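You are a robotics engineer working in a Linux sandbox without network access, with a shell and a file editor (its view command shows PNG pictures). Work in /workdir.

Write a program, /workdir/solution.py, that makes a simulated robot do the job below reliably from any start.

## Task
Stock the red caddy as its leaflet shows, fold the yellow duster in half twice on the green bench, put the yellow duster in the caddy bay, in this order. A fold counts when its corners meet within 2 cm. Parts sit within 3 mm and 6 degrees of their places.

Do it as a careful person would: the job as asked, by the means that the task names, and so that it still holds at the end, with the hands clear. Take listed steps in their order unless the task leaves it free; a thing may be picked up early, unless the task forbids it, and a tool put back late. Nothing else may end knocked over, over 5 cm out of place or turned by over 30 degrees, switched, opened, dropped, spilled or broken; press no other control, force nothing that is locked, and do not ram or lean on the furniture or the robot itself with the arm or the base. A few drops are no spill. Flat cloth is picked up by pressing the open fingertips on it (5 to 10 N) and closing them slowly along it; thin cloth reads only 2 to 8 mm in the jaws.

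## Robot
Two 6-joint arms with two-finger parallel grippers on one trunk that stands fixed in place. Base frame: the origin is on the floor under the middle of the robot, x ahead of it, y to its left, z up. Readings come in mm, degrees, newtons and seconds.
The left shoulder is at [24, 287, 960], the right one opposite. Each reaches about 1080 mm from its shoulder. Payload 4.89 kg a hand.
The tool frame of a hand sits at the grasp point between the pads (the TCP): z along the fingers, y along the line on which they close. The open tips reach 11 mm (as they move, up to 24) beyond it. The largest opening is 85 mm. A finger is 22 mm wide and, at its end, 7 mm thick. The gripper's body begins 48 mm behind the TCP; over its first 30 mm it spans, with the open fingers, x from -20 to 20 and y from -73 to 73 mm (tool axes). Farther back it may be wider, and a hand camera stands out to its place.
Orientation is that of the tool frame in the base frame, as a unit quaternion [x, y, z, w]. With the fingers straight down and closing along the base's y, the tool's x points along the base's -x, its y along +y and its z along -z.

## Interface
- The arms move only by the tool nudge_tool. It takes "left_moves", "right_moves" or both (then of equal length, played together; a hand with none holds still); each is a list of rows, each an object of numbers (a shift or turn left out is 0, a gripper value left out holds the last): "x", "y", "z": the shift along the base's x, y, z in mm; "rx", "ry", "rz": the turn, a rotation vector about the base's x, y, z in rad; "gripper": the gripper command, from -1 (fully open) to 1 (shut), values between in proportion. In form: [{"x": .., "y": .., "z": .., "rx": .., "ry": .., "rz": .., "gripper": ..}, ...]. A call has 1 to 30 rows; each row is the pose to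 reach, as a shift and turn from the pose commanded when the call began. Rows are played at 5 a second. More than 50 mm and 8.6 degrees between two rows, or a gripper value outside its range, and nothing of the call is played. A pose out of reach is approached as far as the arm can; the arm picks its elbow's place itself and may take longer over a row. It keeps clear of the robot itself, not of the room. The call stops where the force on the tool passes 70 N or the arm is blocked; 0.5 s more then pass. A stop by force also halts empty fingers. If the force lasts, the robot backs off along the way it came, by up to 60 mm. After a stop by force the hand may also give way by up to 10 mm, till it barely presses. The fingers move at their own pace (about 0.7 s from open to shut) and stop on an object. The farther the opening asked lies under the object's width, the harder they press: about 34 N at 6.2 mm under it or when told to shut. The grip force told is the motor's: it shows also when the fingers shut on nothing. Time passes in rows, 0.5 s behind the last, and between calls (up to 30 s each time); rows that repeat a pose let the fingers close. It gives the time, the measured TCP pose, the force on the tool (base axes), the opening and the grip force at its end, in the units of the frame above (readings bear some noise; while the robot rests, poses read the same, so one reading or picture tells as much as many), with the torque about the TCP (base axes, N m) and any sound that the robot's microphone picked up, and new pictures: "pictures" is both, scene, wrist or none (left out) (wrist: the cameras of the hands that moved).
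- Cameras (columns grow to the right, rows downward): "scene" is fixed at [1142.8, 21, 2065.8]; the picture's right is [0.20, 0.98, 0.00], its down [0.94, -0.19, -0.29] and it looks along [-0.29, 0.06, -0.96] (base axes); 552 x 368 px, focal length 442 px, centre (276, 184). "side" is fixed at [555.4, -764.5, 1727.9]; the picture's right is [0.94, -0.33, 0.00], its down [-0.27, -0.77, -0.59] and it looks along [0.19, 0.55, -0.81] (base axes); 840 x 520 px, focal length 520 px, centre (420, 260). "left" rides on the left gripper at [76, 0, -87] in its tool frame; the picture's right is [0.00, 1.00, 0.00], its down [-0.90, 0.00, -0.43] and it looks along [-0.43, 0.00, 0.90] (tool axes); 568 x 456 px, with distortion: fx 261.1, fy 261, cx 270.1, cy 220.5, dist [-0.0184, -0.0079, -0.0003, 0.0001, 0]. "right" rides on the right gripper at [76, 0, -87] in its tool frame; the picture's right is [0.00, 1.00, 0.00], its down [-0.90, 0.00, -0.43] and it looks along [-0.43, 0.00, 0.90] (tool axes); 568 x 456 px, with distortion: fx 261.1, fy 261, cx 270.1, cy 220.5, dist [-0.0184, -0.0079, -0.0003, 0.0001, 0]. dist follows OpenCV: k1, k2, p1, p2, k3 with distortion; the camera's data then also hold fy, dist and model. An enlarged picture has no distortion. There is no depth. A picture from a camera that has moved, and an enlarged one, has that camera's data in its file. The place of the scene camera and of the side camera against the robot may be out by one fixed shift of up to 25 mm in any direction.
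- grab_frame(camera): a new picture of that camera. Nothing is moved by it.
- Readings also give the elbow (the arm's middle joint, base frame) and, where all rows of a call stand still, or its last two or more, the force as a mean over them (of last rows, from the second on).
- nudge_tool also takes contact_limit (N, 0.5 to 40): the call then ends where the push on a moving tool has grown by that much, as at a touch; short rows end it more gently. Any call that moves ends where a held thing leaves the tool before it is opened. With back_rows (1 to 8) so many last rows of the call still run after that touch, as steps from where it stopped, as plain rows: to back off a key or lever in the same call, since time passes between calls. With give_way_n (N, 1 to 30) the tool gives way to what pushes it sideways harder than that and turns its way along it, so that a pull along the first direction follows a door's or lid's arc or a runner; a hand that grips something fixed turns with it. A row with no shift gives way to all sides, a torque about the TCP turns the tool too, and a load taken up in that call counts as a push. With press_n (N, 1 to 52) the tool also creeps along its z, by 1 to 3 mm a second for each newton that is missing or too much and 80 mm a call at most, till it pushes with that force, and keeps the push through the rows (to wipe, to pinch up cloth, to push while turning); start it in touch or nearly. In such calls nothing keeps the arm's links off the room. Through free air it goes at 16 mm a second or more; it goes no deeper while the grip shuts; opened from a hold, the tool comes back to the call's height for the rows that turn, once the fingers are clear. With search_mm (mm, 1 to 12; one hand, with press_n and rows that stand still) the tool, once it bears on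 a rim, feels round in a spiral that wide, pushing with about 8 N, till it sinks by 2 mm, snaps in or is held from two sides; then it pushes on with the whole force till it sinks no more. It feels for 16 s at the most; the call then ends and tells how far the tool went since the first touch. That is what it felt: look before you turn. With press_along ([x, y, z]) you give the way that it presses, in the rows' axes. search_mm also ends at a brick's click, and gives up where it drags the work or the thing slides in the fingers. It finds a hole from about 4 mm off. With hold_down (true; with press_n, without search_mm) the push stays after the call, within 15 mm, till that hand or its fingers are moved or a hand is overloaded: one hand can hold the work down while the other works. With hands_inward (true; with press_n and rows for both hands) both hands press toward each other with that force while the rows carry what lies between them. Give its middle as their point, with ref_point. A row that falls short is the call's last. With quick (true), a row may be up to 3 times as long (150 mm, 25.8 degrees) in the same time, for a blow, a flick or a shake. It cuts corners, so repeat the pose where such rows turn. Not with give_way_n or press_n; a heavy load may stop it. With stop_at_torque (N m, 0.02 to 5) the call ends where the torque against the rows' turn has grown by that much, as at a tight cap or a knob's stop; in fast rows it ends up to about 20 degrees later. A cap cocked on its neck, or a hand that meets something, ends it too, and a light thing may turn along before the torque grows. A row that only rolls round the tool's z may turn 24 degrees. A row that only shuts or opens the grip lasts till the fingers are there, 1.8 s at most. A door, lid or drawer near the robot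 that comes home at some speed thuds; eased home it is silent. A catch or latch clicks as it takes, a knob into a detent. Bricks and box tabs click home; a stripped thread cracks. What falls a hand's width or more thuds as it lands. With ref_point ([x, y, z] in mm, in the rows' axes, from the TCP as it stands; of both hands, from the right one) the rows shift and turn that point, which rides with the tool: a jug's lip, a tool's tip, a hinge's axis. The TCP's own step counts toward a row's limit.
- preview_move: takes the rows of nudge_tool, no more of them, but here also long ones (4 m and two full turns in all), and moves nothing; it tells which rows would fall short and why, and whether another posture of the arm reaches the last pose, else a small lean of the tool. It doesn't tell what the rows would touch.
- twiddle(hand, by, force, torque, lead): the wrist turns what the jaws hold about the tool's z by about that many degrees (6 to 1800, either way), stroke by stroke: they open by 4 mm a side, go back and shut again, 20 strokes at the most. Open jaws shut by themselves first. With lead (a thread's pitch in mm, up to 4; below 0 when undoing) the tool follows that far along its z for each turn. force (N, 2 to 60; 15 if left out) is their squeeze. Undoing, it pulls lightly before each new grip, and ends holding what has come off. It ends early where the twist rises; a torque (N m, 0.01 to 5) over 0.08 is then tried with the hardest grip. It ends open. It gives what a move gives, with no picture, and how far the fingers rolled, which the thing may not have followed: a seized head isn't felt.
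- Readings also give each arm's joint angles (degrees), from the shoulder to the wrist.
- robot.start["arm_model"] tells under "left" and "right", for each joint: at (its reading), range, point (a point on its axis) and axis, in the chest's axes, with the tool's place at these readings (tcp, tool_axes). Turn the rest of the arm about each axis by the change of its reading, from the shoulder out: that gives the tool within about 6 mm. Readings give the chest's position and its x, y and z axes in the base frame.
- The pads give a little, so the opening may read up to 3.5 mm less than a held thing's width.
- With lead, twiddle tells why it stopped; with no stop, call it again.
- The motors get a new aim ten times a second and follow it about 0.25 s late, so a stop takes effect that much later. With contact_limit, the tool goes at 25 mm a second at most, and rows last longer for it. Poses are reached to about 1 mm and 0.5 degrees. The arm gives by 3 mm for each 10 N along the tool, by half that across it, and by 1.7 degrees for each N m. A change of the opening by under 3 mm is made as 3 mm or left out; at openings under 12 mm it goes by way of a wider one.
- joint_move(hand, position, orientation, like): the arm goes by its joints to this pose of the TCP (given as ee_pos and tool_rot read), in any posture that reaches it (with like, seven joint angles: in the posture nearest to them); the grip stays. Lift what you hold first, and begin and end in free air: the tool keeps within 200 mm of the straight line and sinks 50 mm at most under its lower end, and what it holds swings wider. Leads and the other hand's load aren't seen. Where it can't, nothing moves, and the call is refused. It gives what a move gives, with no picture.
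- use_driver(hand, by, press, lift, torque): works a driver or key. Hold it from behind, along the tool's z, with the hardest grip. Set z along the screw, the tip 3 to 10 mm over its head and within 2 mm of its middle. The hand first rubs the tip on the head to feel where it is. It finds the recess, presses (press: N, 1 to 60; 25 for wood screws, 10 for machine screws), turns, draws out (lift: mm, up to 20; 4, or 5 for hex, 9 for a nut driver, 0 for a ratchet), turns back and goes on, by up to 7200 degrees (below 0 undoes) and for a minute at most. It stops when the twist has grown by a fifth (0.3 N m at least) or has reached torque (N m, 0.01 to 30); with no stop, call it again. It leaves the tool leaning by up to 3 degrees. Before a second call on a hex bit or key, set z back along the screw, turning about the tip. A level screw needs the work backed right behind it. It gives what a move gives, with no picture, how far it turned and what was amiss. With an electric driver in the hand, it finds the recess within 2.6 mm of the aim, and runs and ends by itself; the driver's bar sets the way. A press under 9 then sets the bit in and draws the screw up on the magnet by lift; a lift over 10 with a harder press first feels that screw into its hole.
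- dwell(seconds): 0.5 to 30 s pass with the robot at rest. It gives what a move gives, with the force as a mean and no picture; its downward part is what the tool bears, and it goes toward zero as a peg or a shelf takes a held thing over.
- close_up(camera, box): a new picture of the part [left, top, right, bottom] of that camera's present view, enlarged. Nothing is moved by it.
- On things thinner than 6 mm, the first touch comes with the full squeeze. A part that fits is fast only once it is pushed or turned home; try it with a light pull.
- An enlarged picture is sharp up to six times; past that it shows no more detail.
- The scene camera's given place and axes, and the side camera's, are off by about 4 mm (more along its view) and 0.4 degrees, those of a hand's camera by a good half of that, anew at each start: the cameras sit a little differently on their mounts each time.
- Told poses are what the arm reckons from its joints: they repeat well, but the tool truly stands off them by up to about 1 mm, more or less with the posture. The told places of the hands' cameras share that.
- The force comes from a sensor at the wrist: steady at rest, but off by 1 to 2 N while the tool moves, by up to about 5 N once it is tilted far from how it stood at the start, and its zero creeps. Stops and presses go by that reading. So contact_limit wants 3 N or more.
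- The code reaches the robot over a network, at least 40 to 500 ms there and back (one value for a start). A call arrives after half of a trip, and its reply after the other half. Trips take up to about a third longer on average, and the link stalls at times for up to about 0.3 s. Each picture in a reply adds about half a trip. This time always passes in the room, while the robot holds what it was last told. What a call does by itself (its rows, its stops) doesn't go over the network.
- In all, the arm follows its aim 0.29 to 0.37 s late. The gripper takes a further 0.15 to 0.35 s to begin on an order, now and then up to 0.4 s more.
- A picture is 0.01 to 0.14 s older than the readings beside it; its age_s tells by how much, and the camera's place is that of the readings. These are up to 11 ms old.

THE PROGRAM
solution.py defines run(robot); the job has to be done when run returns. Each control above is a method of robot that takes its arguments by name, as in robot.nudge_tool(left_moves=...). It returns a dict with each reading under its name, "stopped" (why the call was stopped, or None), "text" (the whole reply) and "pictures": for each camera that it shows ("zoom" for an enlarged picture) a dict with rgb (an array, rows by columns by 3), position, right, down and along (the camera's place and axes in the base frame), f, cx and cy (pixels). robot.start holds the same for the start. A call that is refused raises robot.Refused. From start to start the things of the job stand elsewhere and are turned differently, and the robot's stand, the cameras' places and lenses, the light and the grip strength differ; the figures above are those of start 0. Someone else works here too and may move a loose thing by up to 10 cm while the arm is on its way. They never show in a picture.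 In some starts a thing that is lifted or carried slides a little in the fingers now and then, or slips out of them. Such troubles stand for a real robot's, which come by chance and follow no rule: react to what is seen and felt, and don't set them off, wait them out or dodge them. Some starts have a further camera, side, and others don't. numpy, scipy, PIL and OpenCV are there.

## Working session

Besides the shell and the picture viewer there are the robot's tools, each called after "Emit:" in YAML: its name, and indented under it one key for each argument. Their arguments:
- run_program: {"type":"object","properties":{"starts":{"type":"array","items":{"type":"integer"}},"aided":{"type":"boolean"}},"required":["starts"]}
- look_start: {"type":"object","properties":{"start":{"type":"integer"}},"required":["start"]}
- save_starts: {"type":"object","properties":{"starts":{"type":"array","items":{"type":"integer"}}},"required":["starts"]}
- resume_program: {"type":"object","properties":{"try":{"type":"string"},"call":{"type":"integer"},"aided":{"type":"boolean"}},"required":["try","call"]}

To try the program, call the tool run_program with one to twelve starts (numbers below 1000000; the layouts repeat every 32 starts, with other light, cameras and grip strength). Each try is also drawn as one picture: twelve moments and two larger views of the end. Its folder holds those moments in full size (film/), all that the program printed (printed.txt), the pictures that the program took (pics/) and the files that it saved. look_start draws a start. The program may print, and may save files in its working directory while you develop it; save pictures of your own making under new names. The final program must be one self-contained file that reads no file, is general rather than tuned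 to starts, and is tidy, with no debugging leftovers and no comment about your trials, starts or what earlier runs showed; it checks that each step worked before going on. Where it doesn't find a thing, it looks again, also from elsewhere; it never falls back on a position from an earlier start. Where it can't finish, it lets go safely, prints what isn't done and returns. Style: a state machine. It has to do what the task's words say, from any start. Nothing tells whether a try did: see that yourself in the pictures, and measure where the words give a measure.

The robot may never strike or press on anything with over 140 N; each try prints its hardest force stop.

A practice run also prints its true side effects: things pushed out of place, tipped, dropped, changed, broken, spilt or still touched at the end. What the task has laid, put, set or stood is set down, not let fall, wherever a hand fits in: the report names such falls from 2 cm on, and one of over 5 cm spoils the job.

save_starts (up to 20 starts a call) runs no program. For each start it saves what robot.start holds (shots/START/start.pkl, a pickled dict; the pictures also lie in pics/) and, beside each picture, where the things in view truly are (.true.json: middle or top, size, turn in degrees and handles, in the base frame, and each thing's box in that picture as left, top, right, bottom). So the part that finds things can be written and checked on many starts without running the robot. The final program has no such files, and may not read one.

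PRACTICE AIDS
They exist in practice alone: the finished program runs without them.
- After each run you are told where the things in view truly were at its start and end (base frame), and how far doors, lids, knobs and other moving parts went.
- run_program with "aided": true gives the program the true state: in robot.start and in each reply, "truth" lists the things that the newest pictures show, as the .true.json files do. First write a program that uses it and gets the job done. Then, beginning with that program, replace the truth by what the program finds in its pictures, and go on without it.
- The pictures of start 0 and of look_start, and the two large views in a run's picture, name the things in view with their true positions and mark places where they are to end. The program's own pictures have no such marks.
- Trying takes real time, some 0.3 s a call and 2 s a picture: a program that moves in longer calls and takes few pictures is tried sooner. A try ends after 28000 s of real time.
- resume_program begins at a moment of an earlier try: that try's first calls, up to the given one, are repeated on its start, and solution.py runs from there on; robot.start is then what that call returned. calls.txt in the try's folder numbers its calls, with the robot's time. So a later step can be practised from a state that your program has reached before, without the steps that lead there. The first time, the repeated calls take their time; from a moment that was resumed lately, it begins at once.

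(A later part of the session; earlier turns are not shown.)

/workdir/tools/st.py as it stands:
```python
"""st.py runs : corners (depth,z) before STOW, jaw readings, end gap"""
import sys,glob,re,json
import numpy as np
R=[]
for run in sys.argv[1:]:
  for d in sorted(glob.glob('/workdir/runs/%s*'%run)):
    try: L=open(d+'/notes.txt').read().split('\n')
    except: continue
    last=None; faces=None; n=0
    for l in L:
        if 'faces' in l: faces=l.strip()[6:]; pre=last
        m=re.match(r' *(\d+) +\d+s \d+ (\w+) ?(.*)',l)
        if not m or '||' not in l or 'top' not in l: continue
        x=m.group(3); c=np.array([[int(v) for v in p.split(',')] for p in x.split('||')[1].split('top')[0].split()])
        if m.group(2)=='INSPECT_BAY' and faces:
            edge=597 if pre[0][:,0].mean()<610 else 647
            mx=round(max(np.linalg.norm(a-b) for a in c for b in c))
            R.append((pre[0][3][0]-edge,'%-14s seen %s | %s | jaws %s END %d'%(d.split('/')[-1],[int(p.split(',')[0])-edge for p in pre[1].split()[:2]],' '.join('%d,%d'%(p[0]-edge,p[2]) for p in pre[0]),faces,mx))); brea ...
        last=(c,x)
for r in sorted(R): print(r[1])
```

```bash
cd /workdir && python3 tools/st.py 084; grep -H '!!' runs/084_*/notes.txt | cut -c1-250; grep -H -A0 'press' runs/084_*/notes.txt | awk -F: '{a[$1]=a[$1] " |" $2} END{for(k in a) print k, a[k]}' | sed 's/ *press//g' | cut -c1-260
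```

```text
084_start175   seen [-15, -13] | -16,-1 -14,6 -15,8 -16,-5 | jaws [4.6, 6.1] END 9
084_start160   seen [-13, -13] | -15,-5 -14,7 -15,8 -14,-7 | jaws [4.0, 6.3] END 9
084_start162   seen [-15, -18] | -18,-5 -16,6 -18,9 -14,-4 | jaws [4.5, 4.8] END 9
084_start165   seen [-13, -17] | -16,-4 -14,6 -16,8 -14,-5 | jaws [4.3, 5.7] END 7
084_start171   seen [-13, -16] | -15,-3 -15,7 -15,9 -14,-5 | jaws [4.0, 5.9] END 9
084_start187   seen [-13, -16] | -16,-3 -13,5 -15,7 -14,-3 | jaws [4.3, 6.0] END 9
084_start185   seen [-15, -17] | -15,-2 -16,6 -17,8 -13,-3 | jaws [4.3, 6.8] END 8
084_start186   seen [-12, -14] | -15,-1 -15,7 -15,9 -13,-2 | jaws [4.4, 6.0] END 9
084_start190   seen [-13, -15] | -15,1 -13,7 -14,9 -13,-1 | jaws [5.2, 4.4] END 7
084_start183   seen [-13, -15] | -13,1 -15,6 -16,8 -12,-1 | jaws [4.0, 5.6] END 8
084_start168   seen [-14, -16] | -14,3 -15,7 -15,9 -11,0 | jaws [4.3, 5.3] END 8
084_start163   seen [-13, -14] | -11,2 -14,7 -13,8 -10,0 | jaws [3.8, 6.3] END 9
runs/084_start160/notes.txt:  !! Setback stopped in row 27 (right hand): the held thing left the tool; the commanded pose is now the measured one
runs/084_start168/notes.txt:  !! Setback the graphite puffer did not go down to its place
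runs/084_start185/notes.txt:  !! Setback the oil dropper did not go down to its place
runs/084_start185/notes.txt:  !! Setback stopped in row 7 (right hand): the held thing left the tool; the commanded pose is now the measured one
runs/084_start185/notes.txt:  !! Setback the grease pot did not go down to its place
runs/084_start185/notes.txt:  !! Setback stopped in row 16 (right hand): the held thing left the tool; the commanded pose is now the measured one
runs/084_start190/notes.txt:  !! Setback stopped in row 11 (right hand): the held thing left the tool; the commanded pose is now the measured one
runs/084_start162/notes.txt  | 4N/0 7N/2 | 9N/-0 | 0N/4 ; 6N/3 | 0N/4 ; 7N/3 | 10N/2 | 9N/2 | 7N/6 | 6N/6
runs/084_start190/notes.txt  |    low ['_n', '_along'] [0.4 0.1 4. ] [-0.8, 0.1, 6.6] 28.5 | 7N/1 7N/2 | 11N/1 | 1N/5 ; 8N/4 | 1N/5 ; 7N/4 | 10N/3 | 10N/3 | 6N/7 | 7N/7
runs/084_start160/notes.txt  |    low ['_n', '_along'] [0.4 0.4 5.4] [-3.6, -0.6, 6.3] 23.8 |    low ['_n', '_along'] [-0.1  0.2  4.1] [-4.1, -2.0, 6.1] 28.4 | 2N/1 9N/2 ; 6N/1 8N/2 | 12N/1 | 0N/6 ; 7N/4 | 0N/7 ; 7N/4 | 10N/3 | 9N/3 | 5N/7 | 5N/8
runs/084_start168/notes.txt  |    low ['_n', '_along'] [-0.2 -0.9 45.6] [0.1, -1.7, 6.3] 30.0 |    stop 278.1 ['_n', '_along', 'search_mm'] None |    low ['_n', '_along', 'search_mm'] [ 2.8  3.  46.1] [-2.2, -1.1, 6.7] 29.7 | 0N/3 3N/1 ; 6N/1 7N/0 | 8N/1 | 1N/
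runs/084_start186/notes.txt  |    low ['_n', '_along'] [0.4 0.1 0.8] [2.2, 0.0, 1.0] 34.1 | 2N/2 6N/1 ; 6N/1 8N/1 | 8N/1 | 0N/8 ; 7N/4 | 1N/8 ; 8N/4 | 9N/3 | 10N/2 | 0N/10 ; 8N/7 | 2N/8 ; 7N/6
runs/084_start187/notes.txt  |    low ['_n', '_along'] [ 0.4  0.1 -0.2] [-0.8, 0.7, 6.1] 28.8 | 4N/1 4N/1 | 9N/1 | 0N/6 ; 7N/4 | 0N/6 ; 7N/4 | 10N/2 | 9N/3 | 4N/8 | 4N/9
runs/084_start185/notes.txt  |    low ['_n', '_along'] [-0.2 -0.2 20.3] [-0.7, -0.6, 6.6] 33.1 |    stop 106.4 ['_n', '_along', 'search_mm'] None |    low ['_n', '_along', 'search_mm'] [-0.3  0.5 20. ] [-0.3, 1.7, 8.4] 33.1 |    low ['_n', '_along'] [-0.1  0.1
runs/084_start175/notes.txt  | 3N/1 7N/1 ; 7N/1 7N/1 | 8N/1 | 1N/7 ; 7N/4 | 1N/7 ; 6N/4 | 8N/3 | 8N/3 | 4N/8 | 3N/9 ; 6N/8
runs/084_start165/notes.txt  |    low ['_n', '_along'] [-0.2  0.4  4.4] [0.1, 3.0, 7.0] 39.2 | 3N/2 5N/1 ; 7N/1 8N/0 | 15N/2 | 0N/6 ; 8N/4 | 1N/6 ; 7N/4 | 14N/6 | 9N/3 | 7N/8 | 7N/8
runs/084_start183/notes.txt  | 2N/2 6N/1 ; 6N/1 7N/1 | 10N/2 | 1N/7 ; 7N/4 | 1N/7 ; 7N/4 | 9N/3 | 9N/3 | 5N/8 | 5N/8
runs/084_start163/notes.txt  | 6N/1 7N/1 | 12N/1 | 0N/5 ; 6N/4 | 0N/7 ; 7N/4 | 10N/2 | 8N/3 | 5N/8 | 6N/8
runs/084_start171/notes.txt  | 3N/2 5N/1 ; 6N/1 6N/1 | 10N/1 | 2N/5 ; 8N/4 | 1N/6 ; 7N/4 | 10N/3 | 9N/3 | 6N/9 | 6N/9
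--  | | | | | | | | | | | | | | | | | | | | | | | | | | | | | | | | | | | | | | | | | | | | | | | | | | | | | | | | | | | | | | | | | | | | | | | | | | | | | | | |
```

```bash
cd /workdir && cat src/10_base.py
```

```text
"""Stock the red caddy, fold the yellow duster in half twice and lay it in the caddy's bay.

Lengths are in mm, angles in degrees, places in the robot's base frame.
"""
from collections import Counter, namedtuple
from enum import Enum, auto
from itertools import product

import cv2
import numpy as np
from scipy import ndimage
from scipy.optimize import least_squares
from scipy.spatial import KDTree
from scipy.spatial.transform import Rotation
from scipy.stats import siegelslopes

SIDES = ("left", "right")
UP = np.array([0.0, 0.0, 1.0])
DOWN = [0.0, 0.0, -1.0]
BENCH_Z = 740.0

# The caddy in its own axes: from the bay's middle on the bench, toward the rack, leftward, up.
BAY_HALF = (107.3, 146.0)
CADDY_NEAR, CADDY_FAR, CADDY_HALF_WIDTH = -111.1, 175.7, 150.3
FLOOR_HEIGHT, RIM_HEIGHT, HOLE_RIM_HEIGHT = 3.8, 25.2, 24.0
HOLE_ROW = 141.2

# profile: (radius, height) from the foot up; bands: (from, to, colour) along the height;
# grips: heights at which the pads may take it; hole: its place along the rack and its radius.
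Bottle = namedtuple("Bottle", "name profile bands grips hole hole_radius")
BOTTLES = (  # in the order of the leaflet's steps
    Bottle("oil dropper", ((17, 0), (17, 60), (9.3, 70), (9.3, 82), (5, 82), (1.8, 102)),
           ((0, 70, "orange"), (70, 102, "red")), (48, 52), 124.0, 17.9),
    Bottle("thread locker", ((9.5, 0), (9.5, 48), (7, 48), (7, 56), (3, 70)),
           ((0, 48, "blue"), (48, 70, "white")), (45,), 80.0, 10.4),
    Bottle("grease pot", ((23, 0), (23, 37), (24, 37), (24, 54), (23, 55)),
           ((0, 55, "green"),), (46,), 30.0, 23.9),
    Bottle("sealant stick", ((12, 0), (12, 74), (11, 75)),
           ((0, 75, "yellow"),), (58, 64), -22.0, 12.9),
    Bottle("leak tester", ((20, 0), (20, 66), (13, 76), (13, 94)),
           ((0, 76, "white"), (76, 94, "blue")), (52, 57), -72.0, 20.9),
    Bottle("graphite puffer", ((14.5, 0), (14.5, 74.5), (13, 76)),
           ((0, 76, "black"),), (58, 65), -125.0, 15.4),
)

# Where shape and colour do not tell a bottle's top from its foot, a band on its label does:
# the heights that it runs between, and whether it is lighter (1) or darker (-1) than the rest.
LABEL_BANDS = {"grease pot": (12, 23, 1), "sealant stick": (40, 49, -1), "graphite puffer": (46, 56, 1)}

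Pose = namedtuple("Pose", "pos rot")
Stand = namedtuple("Stand", "foot axis")


class Setback(Exception):
    """A step did not work; the state machine decides how to go on."""


# ---------------------------------------------------------------- geometry

def unit(v):
    v = np.asarray(v, float)
    return v / np.linalg.norm(v, axis=-1, keepdims=True)


def span(a, b):
    """The distance between two points as seen from above."""
    return float(np.hypot(a[0] - b[0], a[1] - b[1]))


def level(v):
    return unit([v[0], v[1], 0.0])


def toward(heading):
    return np.array([np.cos(np.radians(heading)), np.sin(np.radians(heading)), 0.0])


def heading_of(v):
    return float(np.degrees(np.arctan2(v[1], v[0])))


def left_of(v):
    return np.cross(UP, v)


def above(point, height):
    """The point at this height over the bench."""
    return np.array([point[0], point[1], BENCH_Z + height])


def turn(axis, angle):
    return Rotation.from_rotvec(unit(axis) * np.radians(angle)).as_matrix()


def rotation_between(a, b):
    return Rotation.from_matrix(b @ a.T).as_rotvec()


def blend(a, b, share):
    rot = Rotation.from_rotvec(share * rotation_between(a.rot, b.rot)).as_matrix() @ a.rot
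    return Pose(a.pos + share * (b.pos - a.pos), rot)


def shifted(pose, by):
    return Pose(pose.pos + by, pose.rot)


def tool_axes(ahead, tilt, up=UP):
    """Fingers pointing against `up`, leaned toward `ahead`; the camera is on the side ahead."""
    sin, cos = np.sin(np.radians(tilt)), np.cos(np.radians(tilt))
    x, z = ahead * cos + up * sin, ahead * sin - up * cos
    return np.column_stack([x, np.cross(z, x), z])


def across(axis):
    """Two unit vectors square to the axis and to each other."""
    first = unit(np.cross(axis, [0.0, 1.0, 0.0] if abs(axis[2]) > 0.7 else UP))
    return first, np.cross(axis, first)


def ring_around(axis, count):
    """Evenly spread unit vectors square to the axis."""
    first, second = across(axis)
    angles = np.linspace(0, 2 * np.pi, count, endpoint=False)
    return np.outer(np.cos(angles), first) + np.outer(np.sin(angles), second)


def bottle_radius(bottle):
    return max(radius for radius, _ in bottle.profile)


def bottle_height(bottle):
    return bottle.profile[-1][1]


def radius_at(bottle, height):
    radii, heights = np.transpose(bottle.profile)
    return np.interp(height, heights, radii, left=-1.0, right=-1.0)


def upright(stand):
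    return stand.axis[2] > 0.99


def middle_of(bottle, stand):
    return stand.foot + bottle_height(bottle) / 2 * stand.axis


class Bench:
    """The bench: its front right corner and the heading from its front edge inward."""

    def __init__(self, corner, heading):
        self.corner, self.heading = above(corner, 0.0), heading
        self.inward, self.left = toward(heading), toward(heading + 90)

    def depth(self, points):
        return (points - self.corner) @ self.inward

    def inset(self, points):
        """How far these places lie inside the front edge and the right end."""
        return np.minimum(self.depth(points), (points - self.corner) @ self.left)

    def at_depth(self, point, depth):
        """The place level with this point that lies so far in from the edge."""
        return above(point + (depth - self.depth(point)) * self.inward, 0.0)


class Caddy:
    """Where the caddy stands."""

    def __init__(self, x, y, heading):
        self.place = np.array([x, y, heading], float)
        self.origin = above((x, y), 0.0)
        self.ahead = toward(heading)
        self.axes = np.array([self.ahead, left_of(self.ahead), UP])

    def to_base(self, local):
        return self.origin + np.asarray(local, float) @ self.axes

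    def to_local(self, points):
        return (np.asarray(points, float) - self.origin) @ self.axes.T

    def seat(self, bottle):
        """Where this bottle's foot belongs."""
        return self.to_base([HOLE_ROW, bottle.hole, FLOOR_HEIGHT])

    def covers(self, points, margin=0.0):
        u, v, _ = np.moveaxis(self.to_local(points), -1, 0)
        return ((u > CADDY_NEAR - margin) & (u < CADDY_FAR + margin)
                & (np.abs(v) < CADDY_HALF_WIDTH + margin))

    def ground(self, points):
        """The height of what a thing would rest on at these places."""
        on_rack = self.to_local(points)[..., 0] > BAY_HALF[0]
        return BENCH_Z + self.covers(points) * np.where(on_rack, RIM_HEIGHT, FLOOR_HEIGHT)

    def buries(self, points):
        """Which of these points lie inside the bench or the rack."""
        in_hole = np.any([np.linalg.norm((points - self.seat(bottle))[:, :2], axis=1) < bottle.hole_radius
                          for bottle in BOTTLES], axis=0)
        return points[:, 2] < np.where(in_hole, BENCH_Z, self.ground(points)) - 3
```

View /workdir/runs/084_start185/film.png

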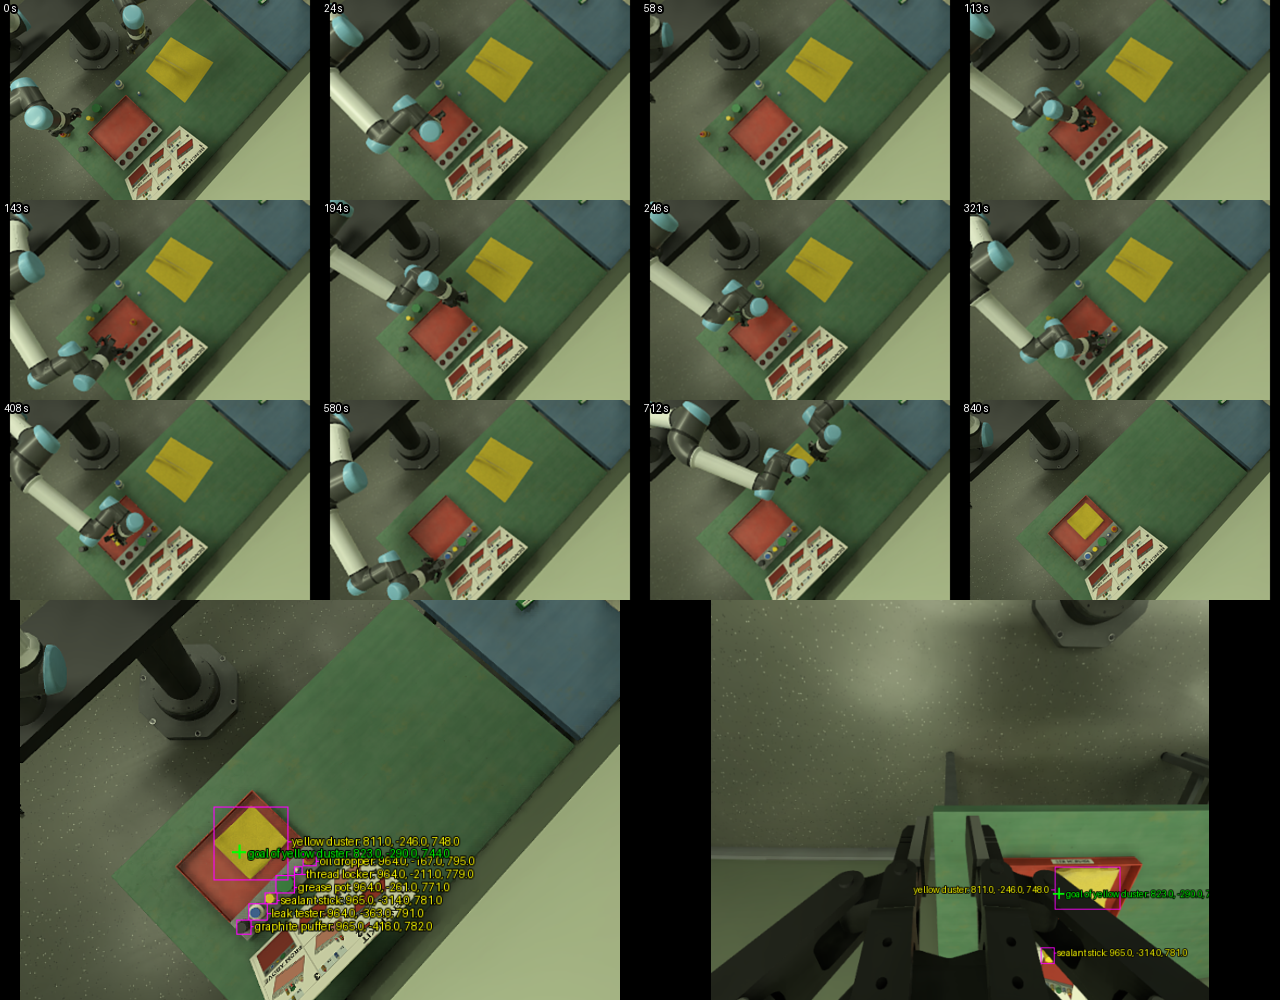

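```bash
cd /workdir && rm -rf src_084 && cp -r src src_084 && cat src/20_arm.py src/30_plan.py
```

```text
# ---------------------------------------------------------------- the arms' shape and reach

SHOULDER = {"left": np.array([60.0, 420.0, 960.0]), "right": np.array([60.0, -420.0, 960.0])}
WRIST_OFFSET = {"left": -134.0, "right": 134.0}
UPPER_ARM, FOREARM, WRIST_LINK, TOOL_LENGTH = 425.0, 392.0, 100.0, 242.0
LONGEST_STRETCH, WIDEST_ROLL, WIDEST_OPENING = 811.0, 170.0, 85.0
CAMERA_ON_TOOL = np.array([76.0, 0.0, -87.0])
CAMERA_SIGHT = np.array([-0.267, 0.0, 0.964])  # the middle of what the fingers leave in view

Posture = namedtuple("Posture", "stretch roll sway links")


def tip_reach(opening):
    """How far the fingertips stand beyond the TCP."""
    return 24.0 - 13.0 * (max(opening - 5.0, 0.0) / 80.0) ** 2.4


def wrist_axes(side, pos, fingers):
    """The wrist's middle, the arm's outward and sideways axes, and the wrist link's axis."""
    wrist = pos - TOOL_LENGTH * fingers
    out = wrist - SHOULDER[side]
    skew = np.arcsin(np.clip(WRIST_OFFSET[side] / np.hypot(out[0], out[1]), -1.0, 1.0))
    radial = toward(heading_of(out) - np.degrees(skew))
    sideways = left_of(radial)
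    return wrist, radial, sideways, unit(np.cross(fingers, sideways))


def posture(side, pose):
    """How far the arm is stretched, its last joint rolled and its tool swayed, and its links."""
    fingers = pose.rot[:, 2]
    wrist, radial, sideways, link = wrist_axes(side, pose.pos, fingers)
    knee = wrist - WRIST_LINK * link
    out, rise = (knee - SHOULDER[side]) @ radial, knee[2] - SHOULDER[side][2]
    stretch = np.hypot(out, rise)
    bend = (UPPER_ARM ** 2 + stretch ** 2 - FOREARM ** 2) / (2 * UPPER_ARM * stretch)
    slope = np.arctan2(rise, out) + np.arccos(np.clip(bend, -1.0, 1.0))
    elbow = SHOULDER[side] + UPPER_ARM * (radial * np.cos(slope) + UP * np.sin(slope))
    offset = WRIST_OFFSET[side] * sideways
    links = ((elbow, knee - offset), (knee - 1.25 * offset, knee),
             (knee - 25 * link, wrist), (wrist - 25 * fingers, wrist + 95 * fingers))
    roll = np.degrees(np.arctan2(link @ pose.rot[:, 1], -link @ pose.rot[:, 0]))
    return Posture(stretch, roll, np.degrees(np.arcsin(fingers @ sideways)), links)


def reachable(side, pose):
    arm = posture(side, pose)
    return 250 < arm.stretch < LONGEST_STRETCH and abs(arm.roll) < WIDEST_ROLL and abs(arm.sway) < 60


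def drawn_in(side, pose):
    """The pose, drawn toward the shoulder as far as the arm's length asks."""
    for _ in range(40):
        if posture(side, pose).stretch < LONGEST_STRETCH:
            break
        pose = shifted(pose, 4 * level(SHOULDER[side] - pose.pos))
    return pose


def rolled(side, pos, fingers, roll):
    """The pose with these fingers and this angle of the last joint."""
    x = turn(fingers, roll) @ -wrist_axes(side, pos, fingers)[3]
    return Pose(pos, np.column_stack([x, np.cross(fingers, x), fingers]))


def tips_at(tip, rot, opening=0.0):
    return Pose(tip - tip_reach(opening) * rot[:, 2], rot)


def leaned(side, tip, rot, axis=None):
    """The fingertips at this place, the hand leaned about the axis as far as the arm's reach asks."""
    outward = left_of(level(tip - SHOULDER[side]))
    axis = outward if axis is None else axis * np.sign(axis @ outward)
    for lean in range(0, 46, 2):
        pose = tips_at(tip, turn(axis, -lean) @ rot)
        if posture(side, pose).stretch < 800:
            break
    return pose


def hand_boxes(opening):
    """The gripper as boxes in tool axes: their lower and their upper corners."""
    gap, tip = opening / 2, tip_reach(opening)
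    finger = [(11, gap, gap + 7, tip - 38, tip),
              (11, gap + 7, gap + 12.5, tip - 38, tip - 6),
              (18, gap - 2, gap + 18, tip - 50, tip - 37),
              (18, gap - 2, gap + 33, tip - 62, tip - 43),
              (20, 10, (gap + 33 + 62 + 0.16 * opening) / 2, tip - 80, tip - 60),
              (20, 10, 62 + 0.16 * opening, -96, tip - 78)]
    boxes = [((-x, y0, z0), (x, y1, z1)) for x, y0, y1, z0, z1 in finger]
    boxes += [((-x, -y1, z0), (x, -y0, z1)) for x, y0, y1, z0, z1 in finger]
    boxes += [((-20, -32, -104), (20, 32, -48)), ((-38, -38, -160), (38, 38, -103)),
              ((-56, -18, -122), (-28, 18, -84)), ((37, -18, -128), (100, 18, -84))]
    return np.array(boxes, float).transpose(1, 0, 2)


def box_corners(boxes):
    picks = np.array([[i, j, k] for i in (0, 1) for j in (0, 1) for k in (0, 1)], bool)
    return np.where(picks, boxes[1][:, None], boxes[0][:, None])


def hand_gap(pose, opening, points):
    """The least distance from the gripper to the points."""
    local = (points - pose.pos) @ pose.rot
    local = local[np.linalg.norm(local - [20, 0, -65], axis=1) < 150]
    if not len(local):
        return 50.0
    low, high = hand_boxes(opening)
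    outside = np.maximum(low - local[:, None], local[:, None] - high).clip(min=0)
    return float(np.sqrt((outside ** 2).sum(axis=2).min()))


def lowest_point(pose, opening):
    return float(pose.pos[2] + (box_corners(hand_boxes(opening)) @ pose.rot[2]).min())


def link_gap(side, pose, points, radius=48.0):
    """The least distance from the forearm and the wrist to the points."""
    gap = np.inf
    for a, b in posture(side, pose).links:
        share = np.clip((points - a) @ (b - a) / ((b - a) @ (b - a)), 0, 1)
        gap = min(gap, np.linalg.norm(points - a - share[:, None] * (b - a), axis=1).min())
    return float(gap - radius)


def bottle_points(bottle, stand, step=5.0, count=20):
    """Points all over a bottle's skin."""
    top = bottle_height(bottle)
    heights = np.linspace(0, top, int(top / step) + 1)
    radii = np.append(radius_at(bottle, heights), [bottle.profile[-1][0] / 2, 0.0])
    heights = np.append(heights, [top, top])
    ring = ring_around(stand.axis, count)
    return (stand.foot + heights[:, None, None] * stand.axis + radii[:, None, None] * ring).reshape(-1, 3)


def grid(us, vs, heights):
    return np.stack(np.meshgrid(us, vs, heights), axis=-1).reshape(-1, 3)


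def caddy_points(caddy):
    """Points on the caddy's walls and rack, and on a slope behind it for the leaflet."""
    lengthwise = np.arange(CADDY_NEAR, CADDY_FAR, 6.0)
    crosswise = np.linspace(-CADDY_HALF_WIDTH, CADDY_HALF_WIDTH, 51)
    wall = [RIM_HEIGHT / 2, RIM_HEIGHT]
    leaflet = grid([CADDY_FAR + 15], np.arange(-330, 331, 20.0), np.arange(0, 270, 20.0))
    leaflet[:, 0] += 0.55 * leaflet[:, 2]
    return caddy.to_base(np.vstack([
        grid(lengthwise, [-CADDY_HALF_WIDTH, -BAY_HALF[1], BAY_HALF[1], CADDY_HALF_WIDTH], wall),
        grid([CADDY_NEAR, -BAY_HALF[0], BAY_HALF[0]], crosswise, wall),
        grid(np.linspace(BAY_HALF[0], CADDY_FAR, 10), crosswise, [RIM_HEIGHT]), leaflet]))


# ---------------------------------------------------------------- moving

class Rig:
    """The robot's controls, in absolute poses."""

    def __init__(self, robot):
        self.robot = robot
        self.reading = robot.start

    def pose(self, side):
        return Pose(np.array(self.reading[side + "_ee_pos"], float),
                    Rotation.from_quat(self.reading[side + "_tool_rot"]).as_matrix())

    def opening(self, side):
        return self.reading[side + "_grip_width"]

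    def squeezes(self, side):
        return self.reading[side + "_grip_force"] > 8

    def push_down(self, side):
        return self.reading[side + "_force"][2]

    def picture(self, camera):
        reply = self.robot.grab_frame(camera=camera)
        self.reading = {**self.reading, **reply}
        return reply["pictures"][camera]

    def play(self, steps, **options):
        """Play rows of (pose, opening) for each side; gives the reason of a stop, or None."""
        base = {side: self.pose(side) for side in steps}
        for first in range(0, len(next(iter(steps.values()))), 30):
            moves = {}
            for side, rows in steps.items():
                part = rows[first:first + 30]
                moves[side + "_moves"] = [self.row(base[side], *row) for row in part]
                base[side] = part[-1][0]
            self.reading = self.robot.nudge_tool(**moves, **options)
            if self.reading["stopped"]:
                return self.reading["stopped"]
        return None

    @staticmethod
    def row(base, pose, opening):
        change = np.concatenate([pose.pos - base.pos, rotation_between(base.rot, pose.rot)])
        row = dict(zip(("x", "y", "z", "rx", "ry", "rz"), (round(float(c), 5) for c in change)))
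        if opening is not None:
            row["gripper"] = float(np.clip(1 - 2 * opening / WIDEST_OPENING, -1, 1))
        return row

    def move(self, paths, pace=45.0, opening=None, rest=0, **options):
        """Take the hands together through their lists of poses, `pace` mm a row at most."""
        steps = {side: [] for side in paths}
        here = {side: self.pose(side) for side in paths}
        for goals in zip(*paths.values()):
            goals = dict(zip(paths, goals))
            count = max(1, int(np.ceil(max(
                max(np.linalg.norm(goals[side].pos - here[side].pos) / pace,
                    np.degrees(np.linalg.norm(rotation_between(here[side].rot, goals[side].rot))) / 8.0)
                for side in paths))))
            for side in paths:
                steps[side] += [(blend(here[side], goals[side], (k + 1) / count), opening)
                                for k in range(count)]
            here = goals
        return self.play({side: rows + rows[-1:] * rest for side, rows in steps.items()}, **options)

    def reach(self, paths, **options):
        """A move that has to arrive."""
        stop = self.move(paths, **options)
        if stop:
            raise Setback(stop)
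        for side, path in paths.items():
            if np.linalg.norm(self.pose(side).pos - path[-1].pos) > 8:
                raise Setback(f"the {side} hand fell short")

    def settle(self, side, goal, within=0.35):
        """Take out what is left between the hand and its goal."""
        for _ in range(3):
            if np.linalg.norm(self.pose(side).pos - goal.pos) < within:
                return
            self.reach({side: [goal]}, pace=10.0, rest=1)

    def grip(self, sides, openings, **options):
        """Take the jaws through these openings with the hands at rest."""
        return self.play({side: [(self.pose(side), opening) for opening in openings] for side in sides},
                         **options)

    def travel(self, goals, floor, opening=None):
        """Take empty hands to their goals: up over the floor, across, then down."""
        paths = {}
        legs = 1
        for side, goal in goals.items():
            legs = max(legs, int(abs(posture(side, goal).roll - posture(side, self.pose(side)).roll) / 38) + 1,
                       int(span(goal.pos, self.pose(side).pos) / 220) + 1)
        for side, goal in goals.items():
            start = self.pose(side)
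            rolls = posture(side, start).roll, posture(side, goal).roll
            path = []
            for share in np.linspace(0, 1, legs + 1):
                pos = start.pos + share * (goal.pos - start.pos)
                fingers = unit(start.rot[:, 2] + share * (goal.rot[:, 2] - start.rot[:, 2]))
                pos[2] = max(pos[2], floor + 26)
                path.append(drawn_in(side, rolled(side, pos, fingers, rolls[0] + share * (rolls[1] - rolls[0]))))
            paths[side] = path + [goal]
        self.reach(paths, opening=opening)


# ---------------------------------------------------------------- planning a bottle's way

# A grasp: the fingers' tilt to the bottle's axis, the height on the bottle, how far beyond the
# TCP the axis passes, and how much wider than the bottle the jaws come down on it.
Grasp = namedtuple("Grasp", "tilt height depth slack")
Hold = namedtuple("Hold", "pose gap strain")
Plan = namedtuple("Plan", "score side grasp pick place goal")
RELEASE_SLACK = 7.0
SLIDE_ALLOWANCE = 20.0  # how far a bottle can slide down in the jaws without leaving them


def grasp_pose(stand, ahead, grasp):
    rot = tool_axes(ahead, grasp.tilt, stand.axis)
    return Pose(stand.foot + grasp.height * stand.axis - grasp.depth * rot[:, 2], rot)


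class Room:
    """What the arm has to keep clear of while it handles one bottle."""

    def __init__(self, caddy, bench, others):
        self.caddy, self.bench = caddy, bench
        self.bottles = np.vstack([np.zeros((1, 3))] + [bottle_points(*other) for other in others.items()])
        self.fixed = caddy_points(caddy)
        self.coarse = np.vstack([self.bottles[::5], self.fixed[::5]])
        self.things = KDTree(np.vstack([self.bottles, self.fixed]))

    def gap(self, side, pose, opening):
        """The room around the arm; close to the bench and the caddy a small gap will do."""
        floor = self.caddy.ground(pose.pos).clip(max=BENCH_Z + FLOOR_HEIGHT)
        gap = 5 * (min(lowest_point(pose, opening), lowest_point(pose, opening - 20)) - floor)
        if gap < 0:
            return gap
        ends = np.vstack(posture(side, pose).links)
        lowest_link = ends[self.bench.depth(ends) > -60, 2].min(initial=np.inf)
        return min(gap, hand_gap(pose, opening, self.bottles), 3 * hand_gap(pose, opening, self.fixed),
                   link_gap(side, pose, self.coarse) / 2, (lowest_link - 48 - BENCH_Z) / 2)


def grasps_for(bottle, stand, slack):
    if upright(stand):
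        return [Grasp(tilt, height, depth, slack)
                for tilt in (30, 36, 42, 48, 54, 22, 12) for height in bottle.grips for depth in (6.0, 13.0)]
    heights = (bottle.grips[0] - 4, 0.4 * bottle_height(bottle))
    tilts = (30, 44, 58, 66, 76, 90, 108, 126) if stand.axis[2] > -0.5 else (120, 135, 150)
    return [Grasp(tilt, height, depth, slack)
            for tilt in tilts for height in heights for depth in (6.0, 11.0, 16.0, 21.0)]


def holds_at(room, side, stand, grasp, opening, least_gap):
    """The poses for this grasp that the arm reaches with room to spare."""
    found = []
    for ahead in ring_around(stand.axis, 45 if upright(stand) else 24):
        pose = grasp_pose(stand, ahead, grasp)
        if pose.rot[2, 2] < -0.35 and reachable(side, pose) and reachable(side, shifted(pose, 70 * UP)):
            arm, gap = posture(side, pose), min(room.gap(side, pose, opening), 12.0)
            strain = max(arm.stretch - 790, 0) / 8 + abs(arm.sway) / 25 + max(abs(arm.roll) - 163, 0) / 4
            if gap > least_gap:
                found.append(Hold(pose, gap, strain))
    return found


def joins(side, pick, place):
    """Whether the wrist can turn straight from one pose to the other."""
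    path = [shifted(blend(pick, place, share), 70 * UP) for share in np.linspace(0, 1, 9)]
    rolls = [posture(side, pose).roll for pose in path]
    return all(reachable(side, pose) for pose in path) and np.abs(np.diff(rolls)).max() < 60


def plan_move(room, side, bottle, stand, goals, slack, least_gap):
    """The best way for this hand to take a bottle from its stand to one of the goals, or None."""
    best = None
    width = 2 * bottle_radius(bottle)
    own_skin = bottle_points(bottle, stand)
    for grasp in grasps_for(bottle, stand, slack):
        picks = [pick for pick in holds_at(room, side, stand, grasp, width + slack, least_gap)
                 if hand_gap(pick.pose, width + slack, own_skin) > 3
                 and hand_gap(pick.pose, width, room.things.data) > 1]
        for goal in goals if picks else []:
            places = holds_at(room, side, goal, grasp, width + RELEASE_SLACK, least_gap)
            cost = abs(grasp.tilt - 30) / 8 + grasp.depth / 3 + 4 * (not room.caddy.covers(goal.foot))
            pairs = [(min(pick.gap, place.gap) + 0.2 * (pick.gap + place.gap) - pick.strain - place.strain - cost,
                      pick.pose, place.pose) for pick, place in product(picks, places)]
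            for score, pick, place in sorted(pairs, key=lambda pair: -pair[0]):
                if best and score <= best.score:
                    break
                if joins(side, pick, place):
                    best = Plan(score, side, grasp, pick, place, goal)
    return best


def spare_stands(room, bottle, lying=()):
    """Clear places in the bay and in front of it, for a bottle to stand, or to lie at these headings."""
    caddy, half = room.caddy, bottle_height(bottle) / 2
    spots = caddy.to_base(np.vstack([grid([-40, 30], [-70, 0, 70], [FLOOR_HEIGHT]), grid([-165], [-80, 80], [0])]))
    clear = 45 + half * bool(lying)
    spots = [spot for spot in spots
             if np.linalg.norm(room.bottles - spot, axis=1).min() > clear and room.bench.inset(spot) > clear]
    if not lying:
        return [Stand(spot, UP) for spot in spots]
    return [Stand(spot + bottle_radius(bottle) * UP - half * axis, axis)
            for spot in spots for axis in map(toward, lying)]


def first_plan(room, bottle, stand, goal_sets):
    """A plan to the first set of goals that can be served, with ample room if there is any."""
    for goals, (slack, least_gap), side in product(goal_sets, ((20.0, 4.0), (10.0, 2.0)), ("right", "left")):
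        plan = plan_move(room, side, bottle, stand, goals, slack, least_gap)
        if plan:
            return plan
    return None


def plan_roll(room, bottle, stand):
    """A hand, its pose with the shut fingertips on a lying bottle, and a stroke that rolls it clear."""
    body = stand.foot + bottle.bands[0][1] / 2 * stand.axis
    way = left_of(level(stand.axis))
    if room.caddy.ground(body) > BENCH_Z + FLOOR_HEIGHT:
        way = -way if way @ room.caddy.ahead > 0 else way
        safe = way @ room.caddy.ahead < -0.6  # off the rack only into the bay
    else:
        way = max((way, -way), key=lambda way: room.things.query(body + 30 * way)[0])
        safe = room.bench.inset(body + 30 * way) > 15
    for behind, side, camera_side in product((7.0, 2.0, -3.0), ("right", "left"), (way, -way)):
        pose = leaned(side, body + bottle.profile[0][0] * UP - behind * way, tool_axes(camera_side, 0))
        if safe and reachable(side, pose) and room.gap(side, pose, 0.0) > 3:
            return side, pose, 2 * (behind + 10) * way
    raise Setback(f"no hand can roll the {bottle.name} clear")


def viewpoint(room, side, target, distance, heading, tilt):
    """The reachable pose nearest to this heading and tilt from which the camera looks at the target."""
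    choices = sorted((abs(h) + abs(t), h, t) for h in range(-90, 91, 10) for t in range(-10, 46, 5))
    for _, h, t in choices:
        rot = tool_axes(toward(heading + h), tilt + t)
        pose = Pose(target - rot @ (CAMERA_ON_TOOL + distance * CAMERA_SIGHT), rot)
        if (reachable(side, pose) and posture(side, pose).stretch < 800
                and room.gap(side, pose, WIDEST_OPENING) > 15):
            return pose
    raise Setback(f"the {side} hand finds no place to look from")


def low_route(room, side, bottle, held, corners):
    """Poses along the corners, each no higher than hand and bottle need to pass over things."""
    width = 2 * bottle_radius(bottle)
    skin = bottle_points(bottle, held, step=12.0, count=10)
    wanted = min(10.0, room.gap(side, corners[0], width) - 1, room.gap(side, corners[-1], width) - 1)

    def passes(pose):
        points = pose.pos + skin @ pose.rot.T
        points = np.vstack([points, points - SLIDE_ALLOWANCE * UP])
        return (points[:, 2].min() > BENCH_Z + FLOOR_HEIGHT + 3 and room.things.query(points)[0].min() > 11
                and room.gap(side, pose, width) > wanted)

    route = [corners[0]]
    for a, b in zip(corners, corners[1:]):
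        count = int(max(span(a.pos, b.pos) / 18, np.linalg.norm(rotation_between(a.rot, b.rot)) / 0.12)) + 1
        route += [blend(a, b, (k + 1) / count) for k in range(count)]
    lifts = [next((lift for lift in range(0, 160, 5) if passes(shifted(pose, lift * UP))), 160)
             for pose in route]
    lifts = ndimage.maximum_filter1d(lifts, 3, mode="nearest")
    return [shifted(pose, lift * UP) for pose, lift in zip(route, lifts)]


def carry_route(room, side, bottle, held, pick, place):
    """The lowest of a few ways from over the pick to over the place."""
    caddy = room.caddy
    doorstep = shifted(place, -60 * caddy.ahead)
    inner = np.array([BAY_HALF[0] - 60, BAY_HALF[1] - 60, 0.0])
    in_bay = caddy.to_base(caddy.to_local(pick.pos).clip(-inner, inner))
    detour = Pose(np.append(in_bay[:2], pick.pos[2]), pick.rot)
    routes = [low_route(room, side, bottle, held, corners)
              for corners in ([pick, doorstep, place], [pick, detour, doorstep, place], [pick, place])]
    routes = [route for route in routes if all(reachable(side, pose) for pose in route)] or routes[-1:]
    return min(routes, key=lambda route: sum(pose.pos[2] - pick.pos[2] - 25 for pose in route))
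```

```bash
cd /workdir && cat src/70_stock.py
```

```text
# ---------------------------------------------------------------- the states that stock the caddy

# Views of the caddy and what stands around it: the target in its axes, distance, heading and tilt.
SURVEY_VIEWS = (((-58, -89, 0), 406, -80, 25), ((-82, 89, 0), 406, 100, 25),
                ((94, 34, 0), 274, 45, 25), ((-70, 0, 0), 330, 180, 25))
LEFT_HAND_VIEWS = (((40, -20, 0), 330, -80, 25), ((60, 60, 0), 300, -20, 25))
RETRY_TURNS = (0, 20, -20)
ROLL_FORCE, SEATING_FORCE = 4.0, 7.0
INSIDE_HOLE = 15.5  # with the hand no more than this over its place, the bottle's foot has passed the rim
SURE_MATCH = 0.33


def offset_between(bottle, a, b):
    """How far either end of the bottle lies from one stand to the other."""
    top = bottle_height(bottle) * (a.axis - b.axis)
    return max(np.linalg.norm(a.foot - b.foot), np.linalg.norm(a.foot - b.foot + top))


def carried_along(pose, old, new):
    """The pose that is to the new stand what this one is to the old."""
    spin = Rotation.from_rotvec(np.cross(old.axis, new.axis)).as_matrix()
    return Pose(new.foot + spin @ (pose.pos - old.foot), spin @ pose.rot)


class Stocking:
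    """Takes the bottles to their holes, one after the other."""

    def __init__(self, place):
        self.place, self.rig = place, place.rig
        self.seated, self.looks = set(), Counter()
        self.vain_searches, self.tried_spots = 0, []  # since a bottle was last taken
        self.bottle = self.plan = self.held = self.last_place = None

    # ---- helpers

    def waiting(self):
        return [bottle for bottle in BOTTLES if bottle not in self.seated]

    def survey_views(self, side, layout):
        """Views of places in the caddy's axes; each time that they are asked for, from other angles."""
        caddy, offset = self.place.caddy, RETRY_TURNS[self.looks[layout] % len(RETRY_TURNS)]
        self.looks[layout] += 1
        return [self.place.look_from(side, caddy.to_base(target), distance, caddy.place[2] + heading + offset, tilt)
                for target, distance, heading, tilt in layout]

    def views_around(self, target):
        side = "right" if target[1] < self.place.caddy.origin[1] + 300 else "left"
        outward = heading_of(target - SHOULDER[side])
        views = [self.place.look_from(side, above(target, 20.0), 280.0, outward + heading, 40)
                 for heading in (-95, 0, 90)]
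        self.follow_caddy(views, side)
        return views

    def free_places(self, bottle, centre, radius, ruled_out):
        """The places around the centre that are on the bench, not ruled out and not taken by another bottle."""
        places = around(centre, radius)
        places = places[(self.place.bench.inset(places) > 3)
                        & (self.place.caddy.to_local(places)[:, 0] < CADDY_FAR + 40)]
        taken = [(stand.foot, bottle_radius(other) + 5)
                 for other, stand in self.place.stands.items() if other != bottle]
        for spot, size in taken + [(spot, 100.0) for spot in ruled_out]:
            places = places[np.linalg.norm((places - spot)[:, :2], axis=1) > size]
        return places

    def sight(self, bottle, views, centre, radius, fallen=False, ruled_out=()):
        """The bottle's stand around the centre as these views show it (or None), and its match."""
        places = self.free_places(bottle, centre, radius, ruled_out)
        if not len(places):
            return None, 0.0
        room = self.place.room(without=bottle)
        found = [find_standing(bottle, views, room, places)]
        if fallen:
            stand, score = find_fallen(bottle, views, room, places)
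            found.append((stand, 0.9 * score * (not upright(stand))))
        stand, score = best_of(found)
        return (stand, score) if score > least_match(bottle) else (None, 0.0)

    def follow(self, bottle, view):
        """The bottle's stand in a close view: where it was last, or where it has rolled or was moved to."""
        last = self.place.stands[bottle]
        if not upright(last):
            stand, score = refine(bottle, last, [view], [left_of(last.axis)], [UP])
            return stand if score > least_match(bottle) else None
        stand, score = refine(bottle, last, [view], np.eye(3)[:2])
        return stand if score > SURE_MATCH else self.sight(bottle, [view], last.foot, 120.0)[0]

    def in_seat(self, bottle, views, least=0.0):
        offset, score = seat_match(bottle, views, self.place.caddy)
        return score > max(least, least_match(bottle)) and offset < 5

    def follow_caddy(self, views, side):
        """Take note if the caddy was pushed or moved; gives whether these views show it where it is noted."""
        place = self.place
        starts = [place.caddy, search_caddy(views) or place.caddy]
        (near, _, near_share), (far, _, far_share) = (fit_caddy(views, start, place.mounts[side], 10.0, 0.05)
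                                                      for start in starts)
        caddy, share = (far, far_share) if far_share > near_share + 0.1 else (near, near_share)
        if share > 0.45 and max(span(caddy.seat(bottle), place.caddy.seat(bottle)) for bottle in BOTTLES) > 2:
            place.caddy = caddy
            place.stands.update({bottle: Stand(caddy.seat(bottle), UP) for bottle in self.seated})
        return share > 0.45 or near_share > 0.27 and span(near.origin, place.caddy.origin) < 5

    def holds(self):
        """Whether the jaws are still shut on the bottle's body."""
        width = 2 * radius_at(self.bottle, self.plan.grasp.height)
        return abs(self.rig.opening(self.plan.side) - width) < 4 and self.rig.squeezes(self.plan.side)

    def make_plan(self):
        """Into its hole if it is the bottle's turn and one grasp will do; else to a spare place first."""
        bottle, stand = self.bottle, self.place.stands[self.bottle]
        room = self.place.room(without=bottle)
        spare = [goal for goal in spare_stands(room, bottle) if not upright(stand) or span(goal.foot, stand.foot) > 40]
        if not upright(stand):
            goal_sets = [spare, spare_stands(room, bottle, (150, 210)), spare_stands(room, bottle, (-30, 30))]
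        elif bottle == self.waiting()[0]:
            goal_sets = [[Stand(self.place.caddy.seat(bottle), UP)], spare]
        else:
            goal_sets = [spare]
        return first_plan(room, bottle, stand, goal_sets)

    # ---- states

    def find_caddy(self):
        place = self.place
        caddy = search_caddy(place.overview())
        for y in (-150.0, -400.0, 100.0):
            if caddy is None:
                place.go_alone("right", Pose(np.array([680.0, y, 1100.0]), tool_axes(toward(0), 25)))
                caddy = search_caddy([place.look("right")])
        if caddy is None:
            raise Setback("the caddy is not to be seen")
        place.caddy, place.bench = caddy, Bench(caddy.to_base([-300, -600, 0]), caddy.place[2])
        return State.SURVEY

    def survey(self):
        place = self.place
        views = self.survey_views("right", SURVEY_VIEWS)
        caddy, mount, share = fit_caddy(views, search_caddy(views) or place.caddy, np.zeros(6), 20.0, 2.5)
        bench = find_bench(views, caddy)
        if share < 0.7 or bench is None:
            raise Setback("the caddy and the bench's edge do not show clearly")
        place.caddy, place.bench, place.mounts["right"] = caddy, bench, mount
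        for bottle in sorted(BOTTLES, key=lambda bottle: -bottle_radius(bottle)):
            stand, _ = self.sight(bottle, views, caddy.origin, 450.0)
            if stand:
                place.stands[bottle] = stand
        _, mount, share = fit_caddy(self.survey_views("left", LEFT_HAND_VIEWS), caddy, np.zeros(6), 0.5, 2.5)
        if share > 0.6:
            place.mounts["left"] = mount
        return State.CHOOSE_BOTTLE

    def choose_bottle(self):
        if not self.waiting():
            return State.INSPECT_RACK
        self.bottle = self.waiting()[0]
        return State.HOVER if self.bottle in self.place.stands else State.SEARCH_BENCH

    def hover(self):
        """Come over the bottle, until it is seen to rest where the plan has it."""
        place, bottle = self.place, self.bottle
        for _ in range(5):
            stand = place.stands[bottle]
            self.last_place = middle_of(bottle, stand)
            self.plan = plan = self.make_plan()
            if plan is None:
                return State.ROLL_CLEAR if abs(stand.axis[2]) < 0.3 else State.MAKE_ROOM
            lift = bottle_points(bottle, stand)[:, 2].max() + 40 - plan.pick.pos[2]
            place.go_alone(plan.side, shifted(plan.pick, lift * UP), 2 * bottle_radius(bottle) + plan.grasp.slack)
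            seen = self.follow(bottle, place.look(plan.side))
            if seen is None:
                return State.SEARCH_NEARBY
            place.stands[bottle] = seen
            if offset_between(bottle, seen, stand) < (4 if upright(stand) else 7):
                self.plan = plan._replace(pick=carried_along(plan.pick, stand, seen))
                return State.GRASP
        raise Setback(f"the {bottle.name} does not stay in its place")

    def grasp(self):
        place, bottle, plan = self.place, self.bottle, self.plan
        stand, width = place.stands[bottle], 2 * bottle_radius(bottle)
        self.rig.reach({plan.side: [plan.pick]}, pace=20.0, contact_limit=6)
        seen = self.follow(bottle, place.look(plan.side)) if upright(stand) else stand
        if seen is None or span(seen.foot, stand.foot) > 7:
            raise Setback(f"the {bottle.name} is not between the fingers")
        self.rig.settle(plan.side, carried_along(plan.pick, stand, seen))
        self.rig.grip([plan.side], [width + 8, width + 2, width - 3, 0, 0, 0])
        if not self.holds():
            raise Setback(f"the jaws did not shut on the {bottle.name}")
        hand = self.rig.pose(plan.side)
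        self.held = Stand((seen.foot - hand.pos) @ hand.rot, seen.axis @ hand.rot)
        self.vain_searches, self.tried_spots = 0, []
        return State.CARRY

    def carry(self):
        plan = self.plan
        route = carry_route(self.place.room(without=self.bottle), plan.side, self.bottle, self.held,
                            self.rig.pose(plan.side), plan.place)
        self.rig.reach({plan.side: route}, pace=25.0, rest=1)
        self.rig.settle(plan.side, route[-1])
        if not self.holds():
            raise Setback(f"the {self.bottle.name} has slipped")
        return State.LOWER

    def lower(self):
        """Let the bottle down until it touches; if that is early, press it, then feel for its hole."""
        plan, rig = self.plan, self.rig

        def ends_above(height):
            return self.holds() and rig.pose(plan.side).pos[2] > plan.place.pos[2] + height

        rig.move({plan.side: [shifted(plan.place, -4 * UP)]}, pace=4.0, contact_limit=6)
        for _ in range(3):
            if ends_above(4) and rig.push_down(plan.side) < SEATING_FORCE / 2:
                rig.grip([plan.side], [None] * 12, press_n=SEATING_FORCE, press_along=DOWN)
        if ends_above(INSIDE_HOLE):
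            rig.grip([plan.side], [None] * 3, press_n=SEATING_FORCE, press_along=DOWN, search_mm=4)
        if ends_above(INSIDE_HOLE) or not self.holds():
            raise Setback(f"the {self.bottle.name} did not go down to its place")
        return State.RELEASE

    def release(self):
        place, bottle, plan = self.place, self.bottle, self.plan
        self.rig.grip([plan.side], [2 * bottle_radius(bottle) + RELEASE_SLACK] * 3)
        place.rise([plan.side], bottle_height(bottle) + 25)
        place.stands[bottle], self.last_place = plan.goal, middle_of(bottle, plan.goal)
        if span(plan.goal.foot, place.caddy.seat(bottle)) > 1:
            return State.CHOOSE_BOTTLE
        views = [place.look(plan.side)]
        if not (self.follow_caddy(views, plan.side) and self.in_seat(bottle, views, SURE_MATCH)):
            return State.SEARCH_NEARBY
        self.seated.add(bottle)
        return State.CHOOSE_BOTTLE

    def let_go(self):
        """Set down on a clear spot what the jaws still hold, open them and draw the hand up."""
        place, bottle, side = self.place, self.bottle, self.plan.side
        hand = self.rig.pose(side)
        if self.rig.squeezes(side) and self.rig.opening(side) > 3:
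            spots = [stand.foot for stand in spare_stands(place.room(without=bottle), bottle)]
            spot = min(spots, key=lambda spot: span(spot, hand.pos), default=hand.pos)
            self.rig.move({side: [shifted(hand, 32 * UP)]}, pace=15.0)
            self.rig.move({side: [Pose(above(spot, hand.pos[2] + 32 - BENCH_Z), hand.rot)]}, pace=15.0, contact_limit=5)
            over = self.rig.pose(side)
            drop = lowest_point(over, 0.0) - BENCH_Z - FLOOR_HEIGHT - 2
            self.rig.move({side: [shifted(over, -drop * UP)]}, pace=4.0, contact_limit=5)
        self.last_place = self.rig.pose(side).pos
        self.rig.grip([side], [2 * bottle_radius(bottle) + 12] * 4)
        place.rise([side], SAFE_Z - BENCH_Z)
        return State.SEARCH_NEARBY

    def roll_clear(self):
        """Roll a lying bottle away from what keeps the fingers from its sides."""
        place, bottle, rig = self.place, self.bottle, self.rig
        side, pose, stroke = plan_roll(place.room(without=bottle), bottle, place.stands[bottle])
        place.go_alone(side, shifted(pose, 40 * UP), 0.0)
        rig.move({side: [shifted(pose, 10 * UP)]}, pace=10.0, contact_limit=5)
        rig.grip([side], [None] * 6, press_n=ROLL_FORCE, press_along=DOWN)
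        rig.move({side: [shifted(rig.pose(side), stroke)]}, pace=2.0, rest=1, press_n=ROLL_FORCE, press_along=DOWN)
        place.rise([side], SAFE_Z - BENCH_Z)
        return State.SEARCH_NEARBY

    def make_room(self):
        """Turn to the nearest waiting neighbour, to set it out of the way."""
        middles = {bottle: middle_of(bottle, stand) for bottle, stand in self.place.stands.items()}
        gaps = {other: span(middles[other], middles[self.bottle])
                for other in self.waiting() if other in middles and other != self.bottle}
        if min(gaps.values(), default=np.inf) > 130:
            raise Setback(f"no hand can take the {self.bottle.name} where it is")
        self.bottle = min(gaps, key=gaps.get)
        return State.HOVER

    def search_nearby(self):
        """Look from three sides at the place where the bottle was last."""
        place, bottle = self.place, self.bottle
        self.vain_searches += 1
        if self.vain_searches > 3:
            return State.SEARCH_BENCH
        views = self.views_around(self.last_place)
        stand, score = self.sight(bottle, views, self.last_place, 150.0, fallen=True)
        seat = place.caddy.seat(bottle)
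        if span(seat, self.last_place) < 110 and self.in_seat(bottle, views, 0.9 * score):
            place.stands[bottle] = Stand(seat, UP)
            self.seated.add(bottle)
            return State.CHOOSE_BOTTLE
        if stand is None:
            return State.SEARCH_BENCH
        wrong_way = label_sense(bottle, stand, views) < (-0.15 if stand.axis[2] > 0.5 else 0.0)
        place.stands[bottle] = turned_over(bottle, stand) if wrong_way else stand
        return State.CHOOSE_BOTTLE

    def search_bench(self):
        """Look over the whole bench for the likeliest spot that has not been tried yet."""
        place, bottle = self.place, self.bottle
        place.stands.pop(bottle, None)
        self.vain_searches = 0
        views = self.survey_views("right", SURVEY_VIEWS)
        views.append(place.look_from("left", place.caddy.to_base([0, 380, 0]), 420.0, 100, 15))
        stand, _ = self.sight(bottle, views, place.caddy.origin, 600.0, fallen=True, ruled_out=self.tried_spots)
        if stand is None:
            self.tried_spots = []
            raise Setback(f"the {bottle.name} is not to be seen")
        self.last_place = middle_of(bottle, stand)
        self.tried_spots.append(self.last_place)
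        return State.SEARCH_NEARBY

    def inspect_rack(self):
        views = self.survey_views("right", (((HOLE_ROW, 0, 40), 260, 0, 40),))
        self.follow_caddy(views, "right")
        for bottle in BOTTLES:
            seat = self.place.caddy.seat(bottle)
            if (bottle in self.seated and not self.in_seat(bottle, views)
                    and not self.in_seat(bottle, self.views_around(seat))):
                self.seated.remove(bottle)
                self.bottle, self.last_place = bottle, seat
                return State.SEARCH_NEARBY
        return State.SEARCH_DUSTER
```

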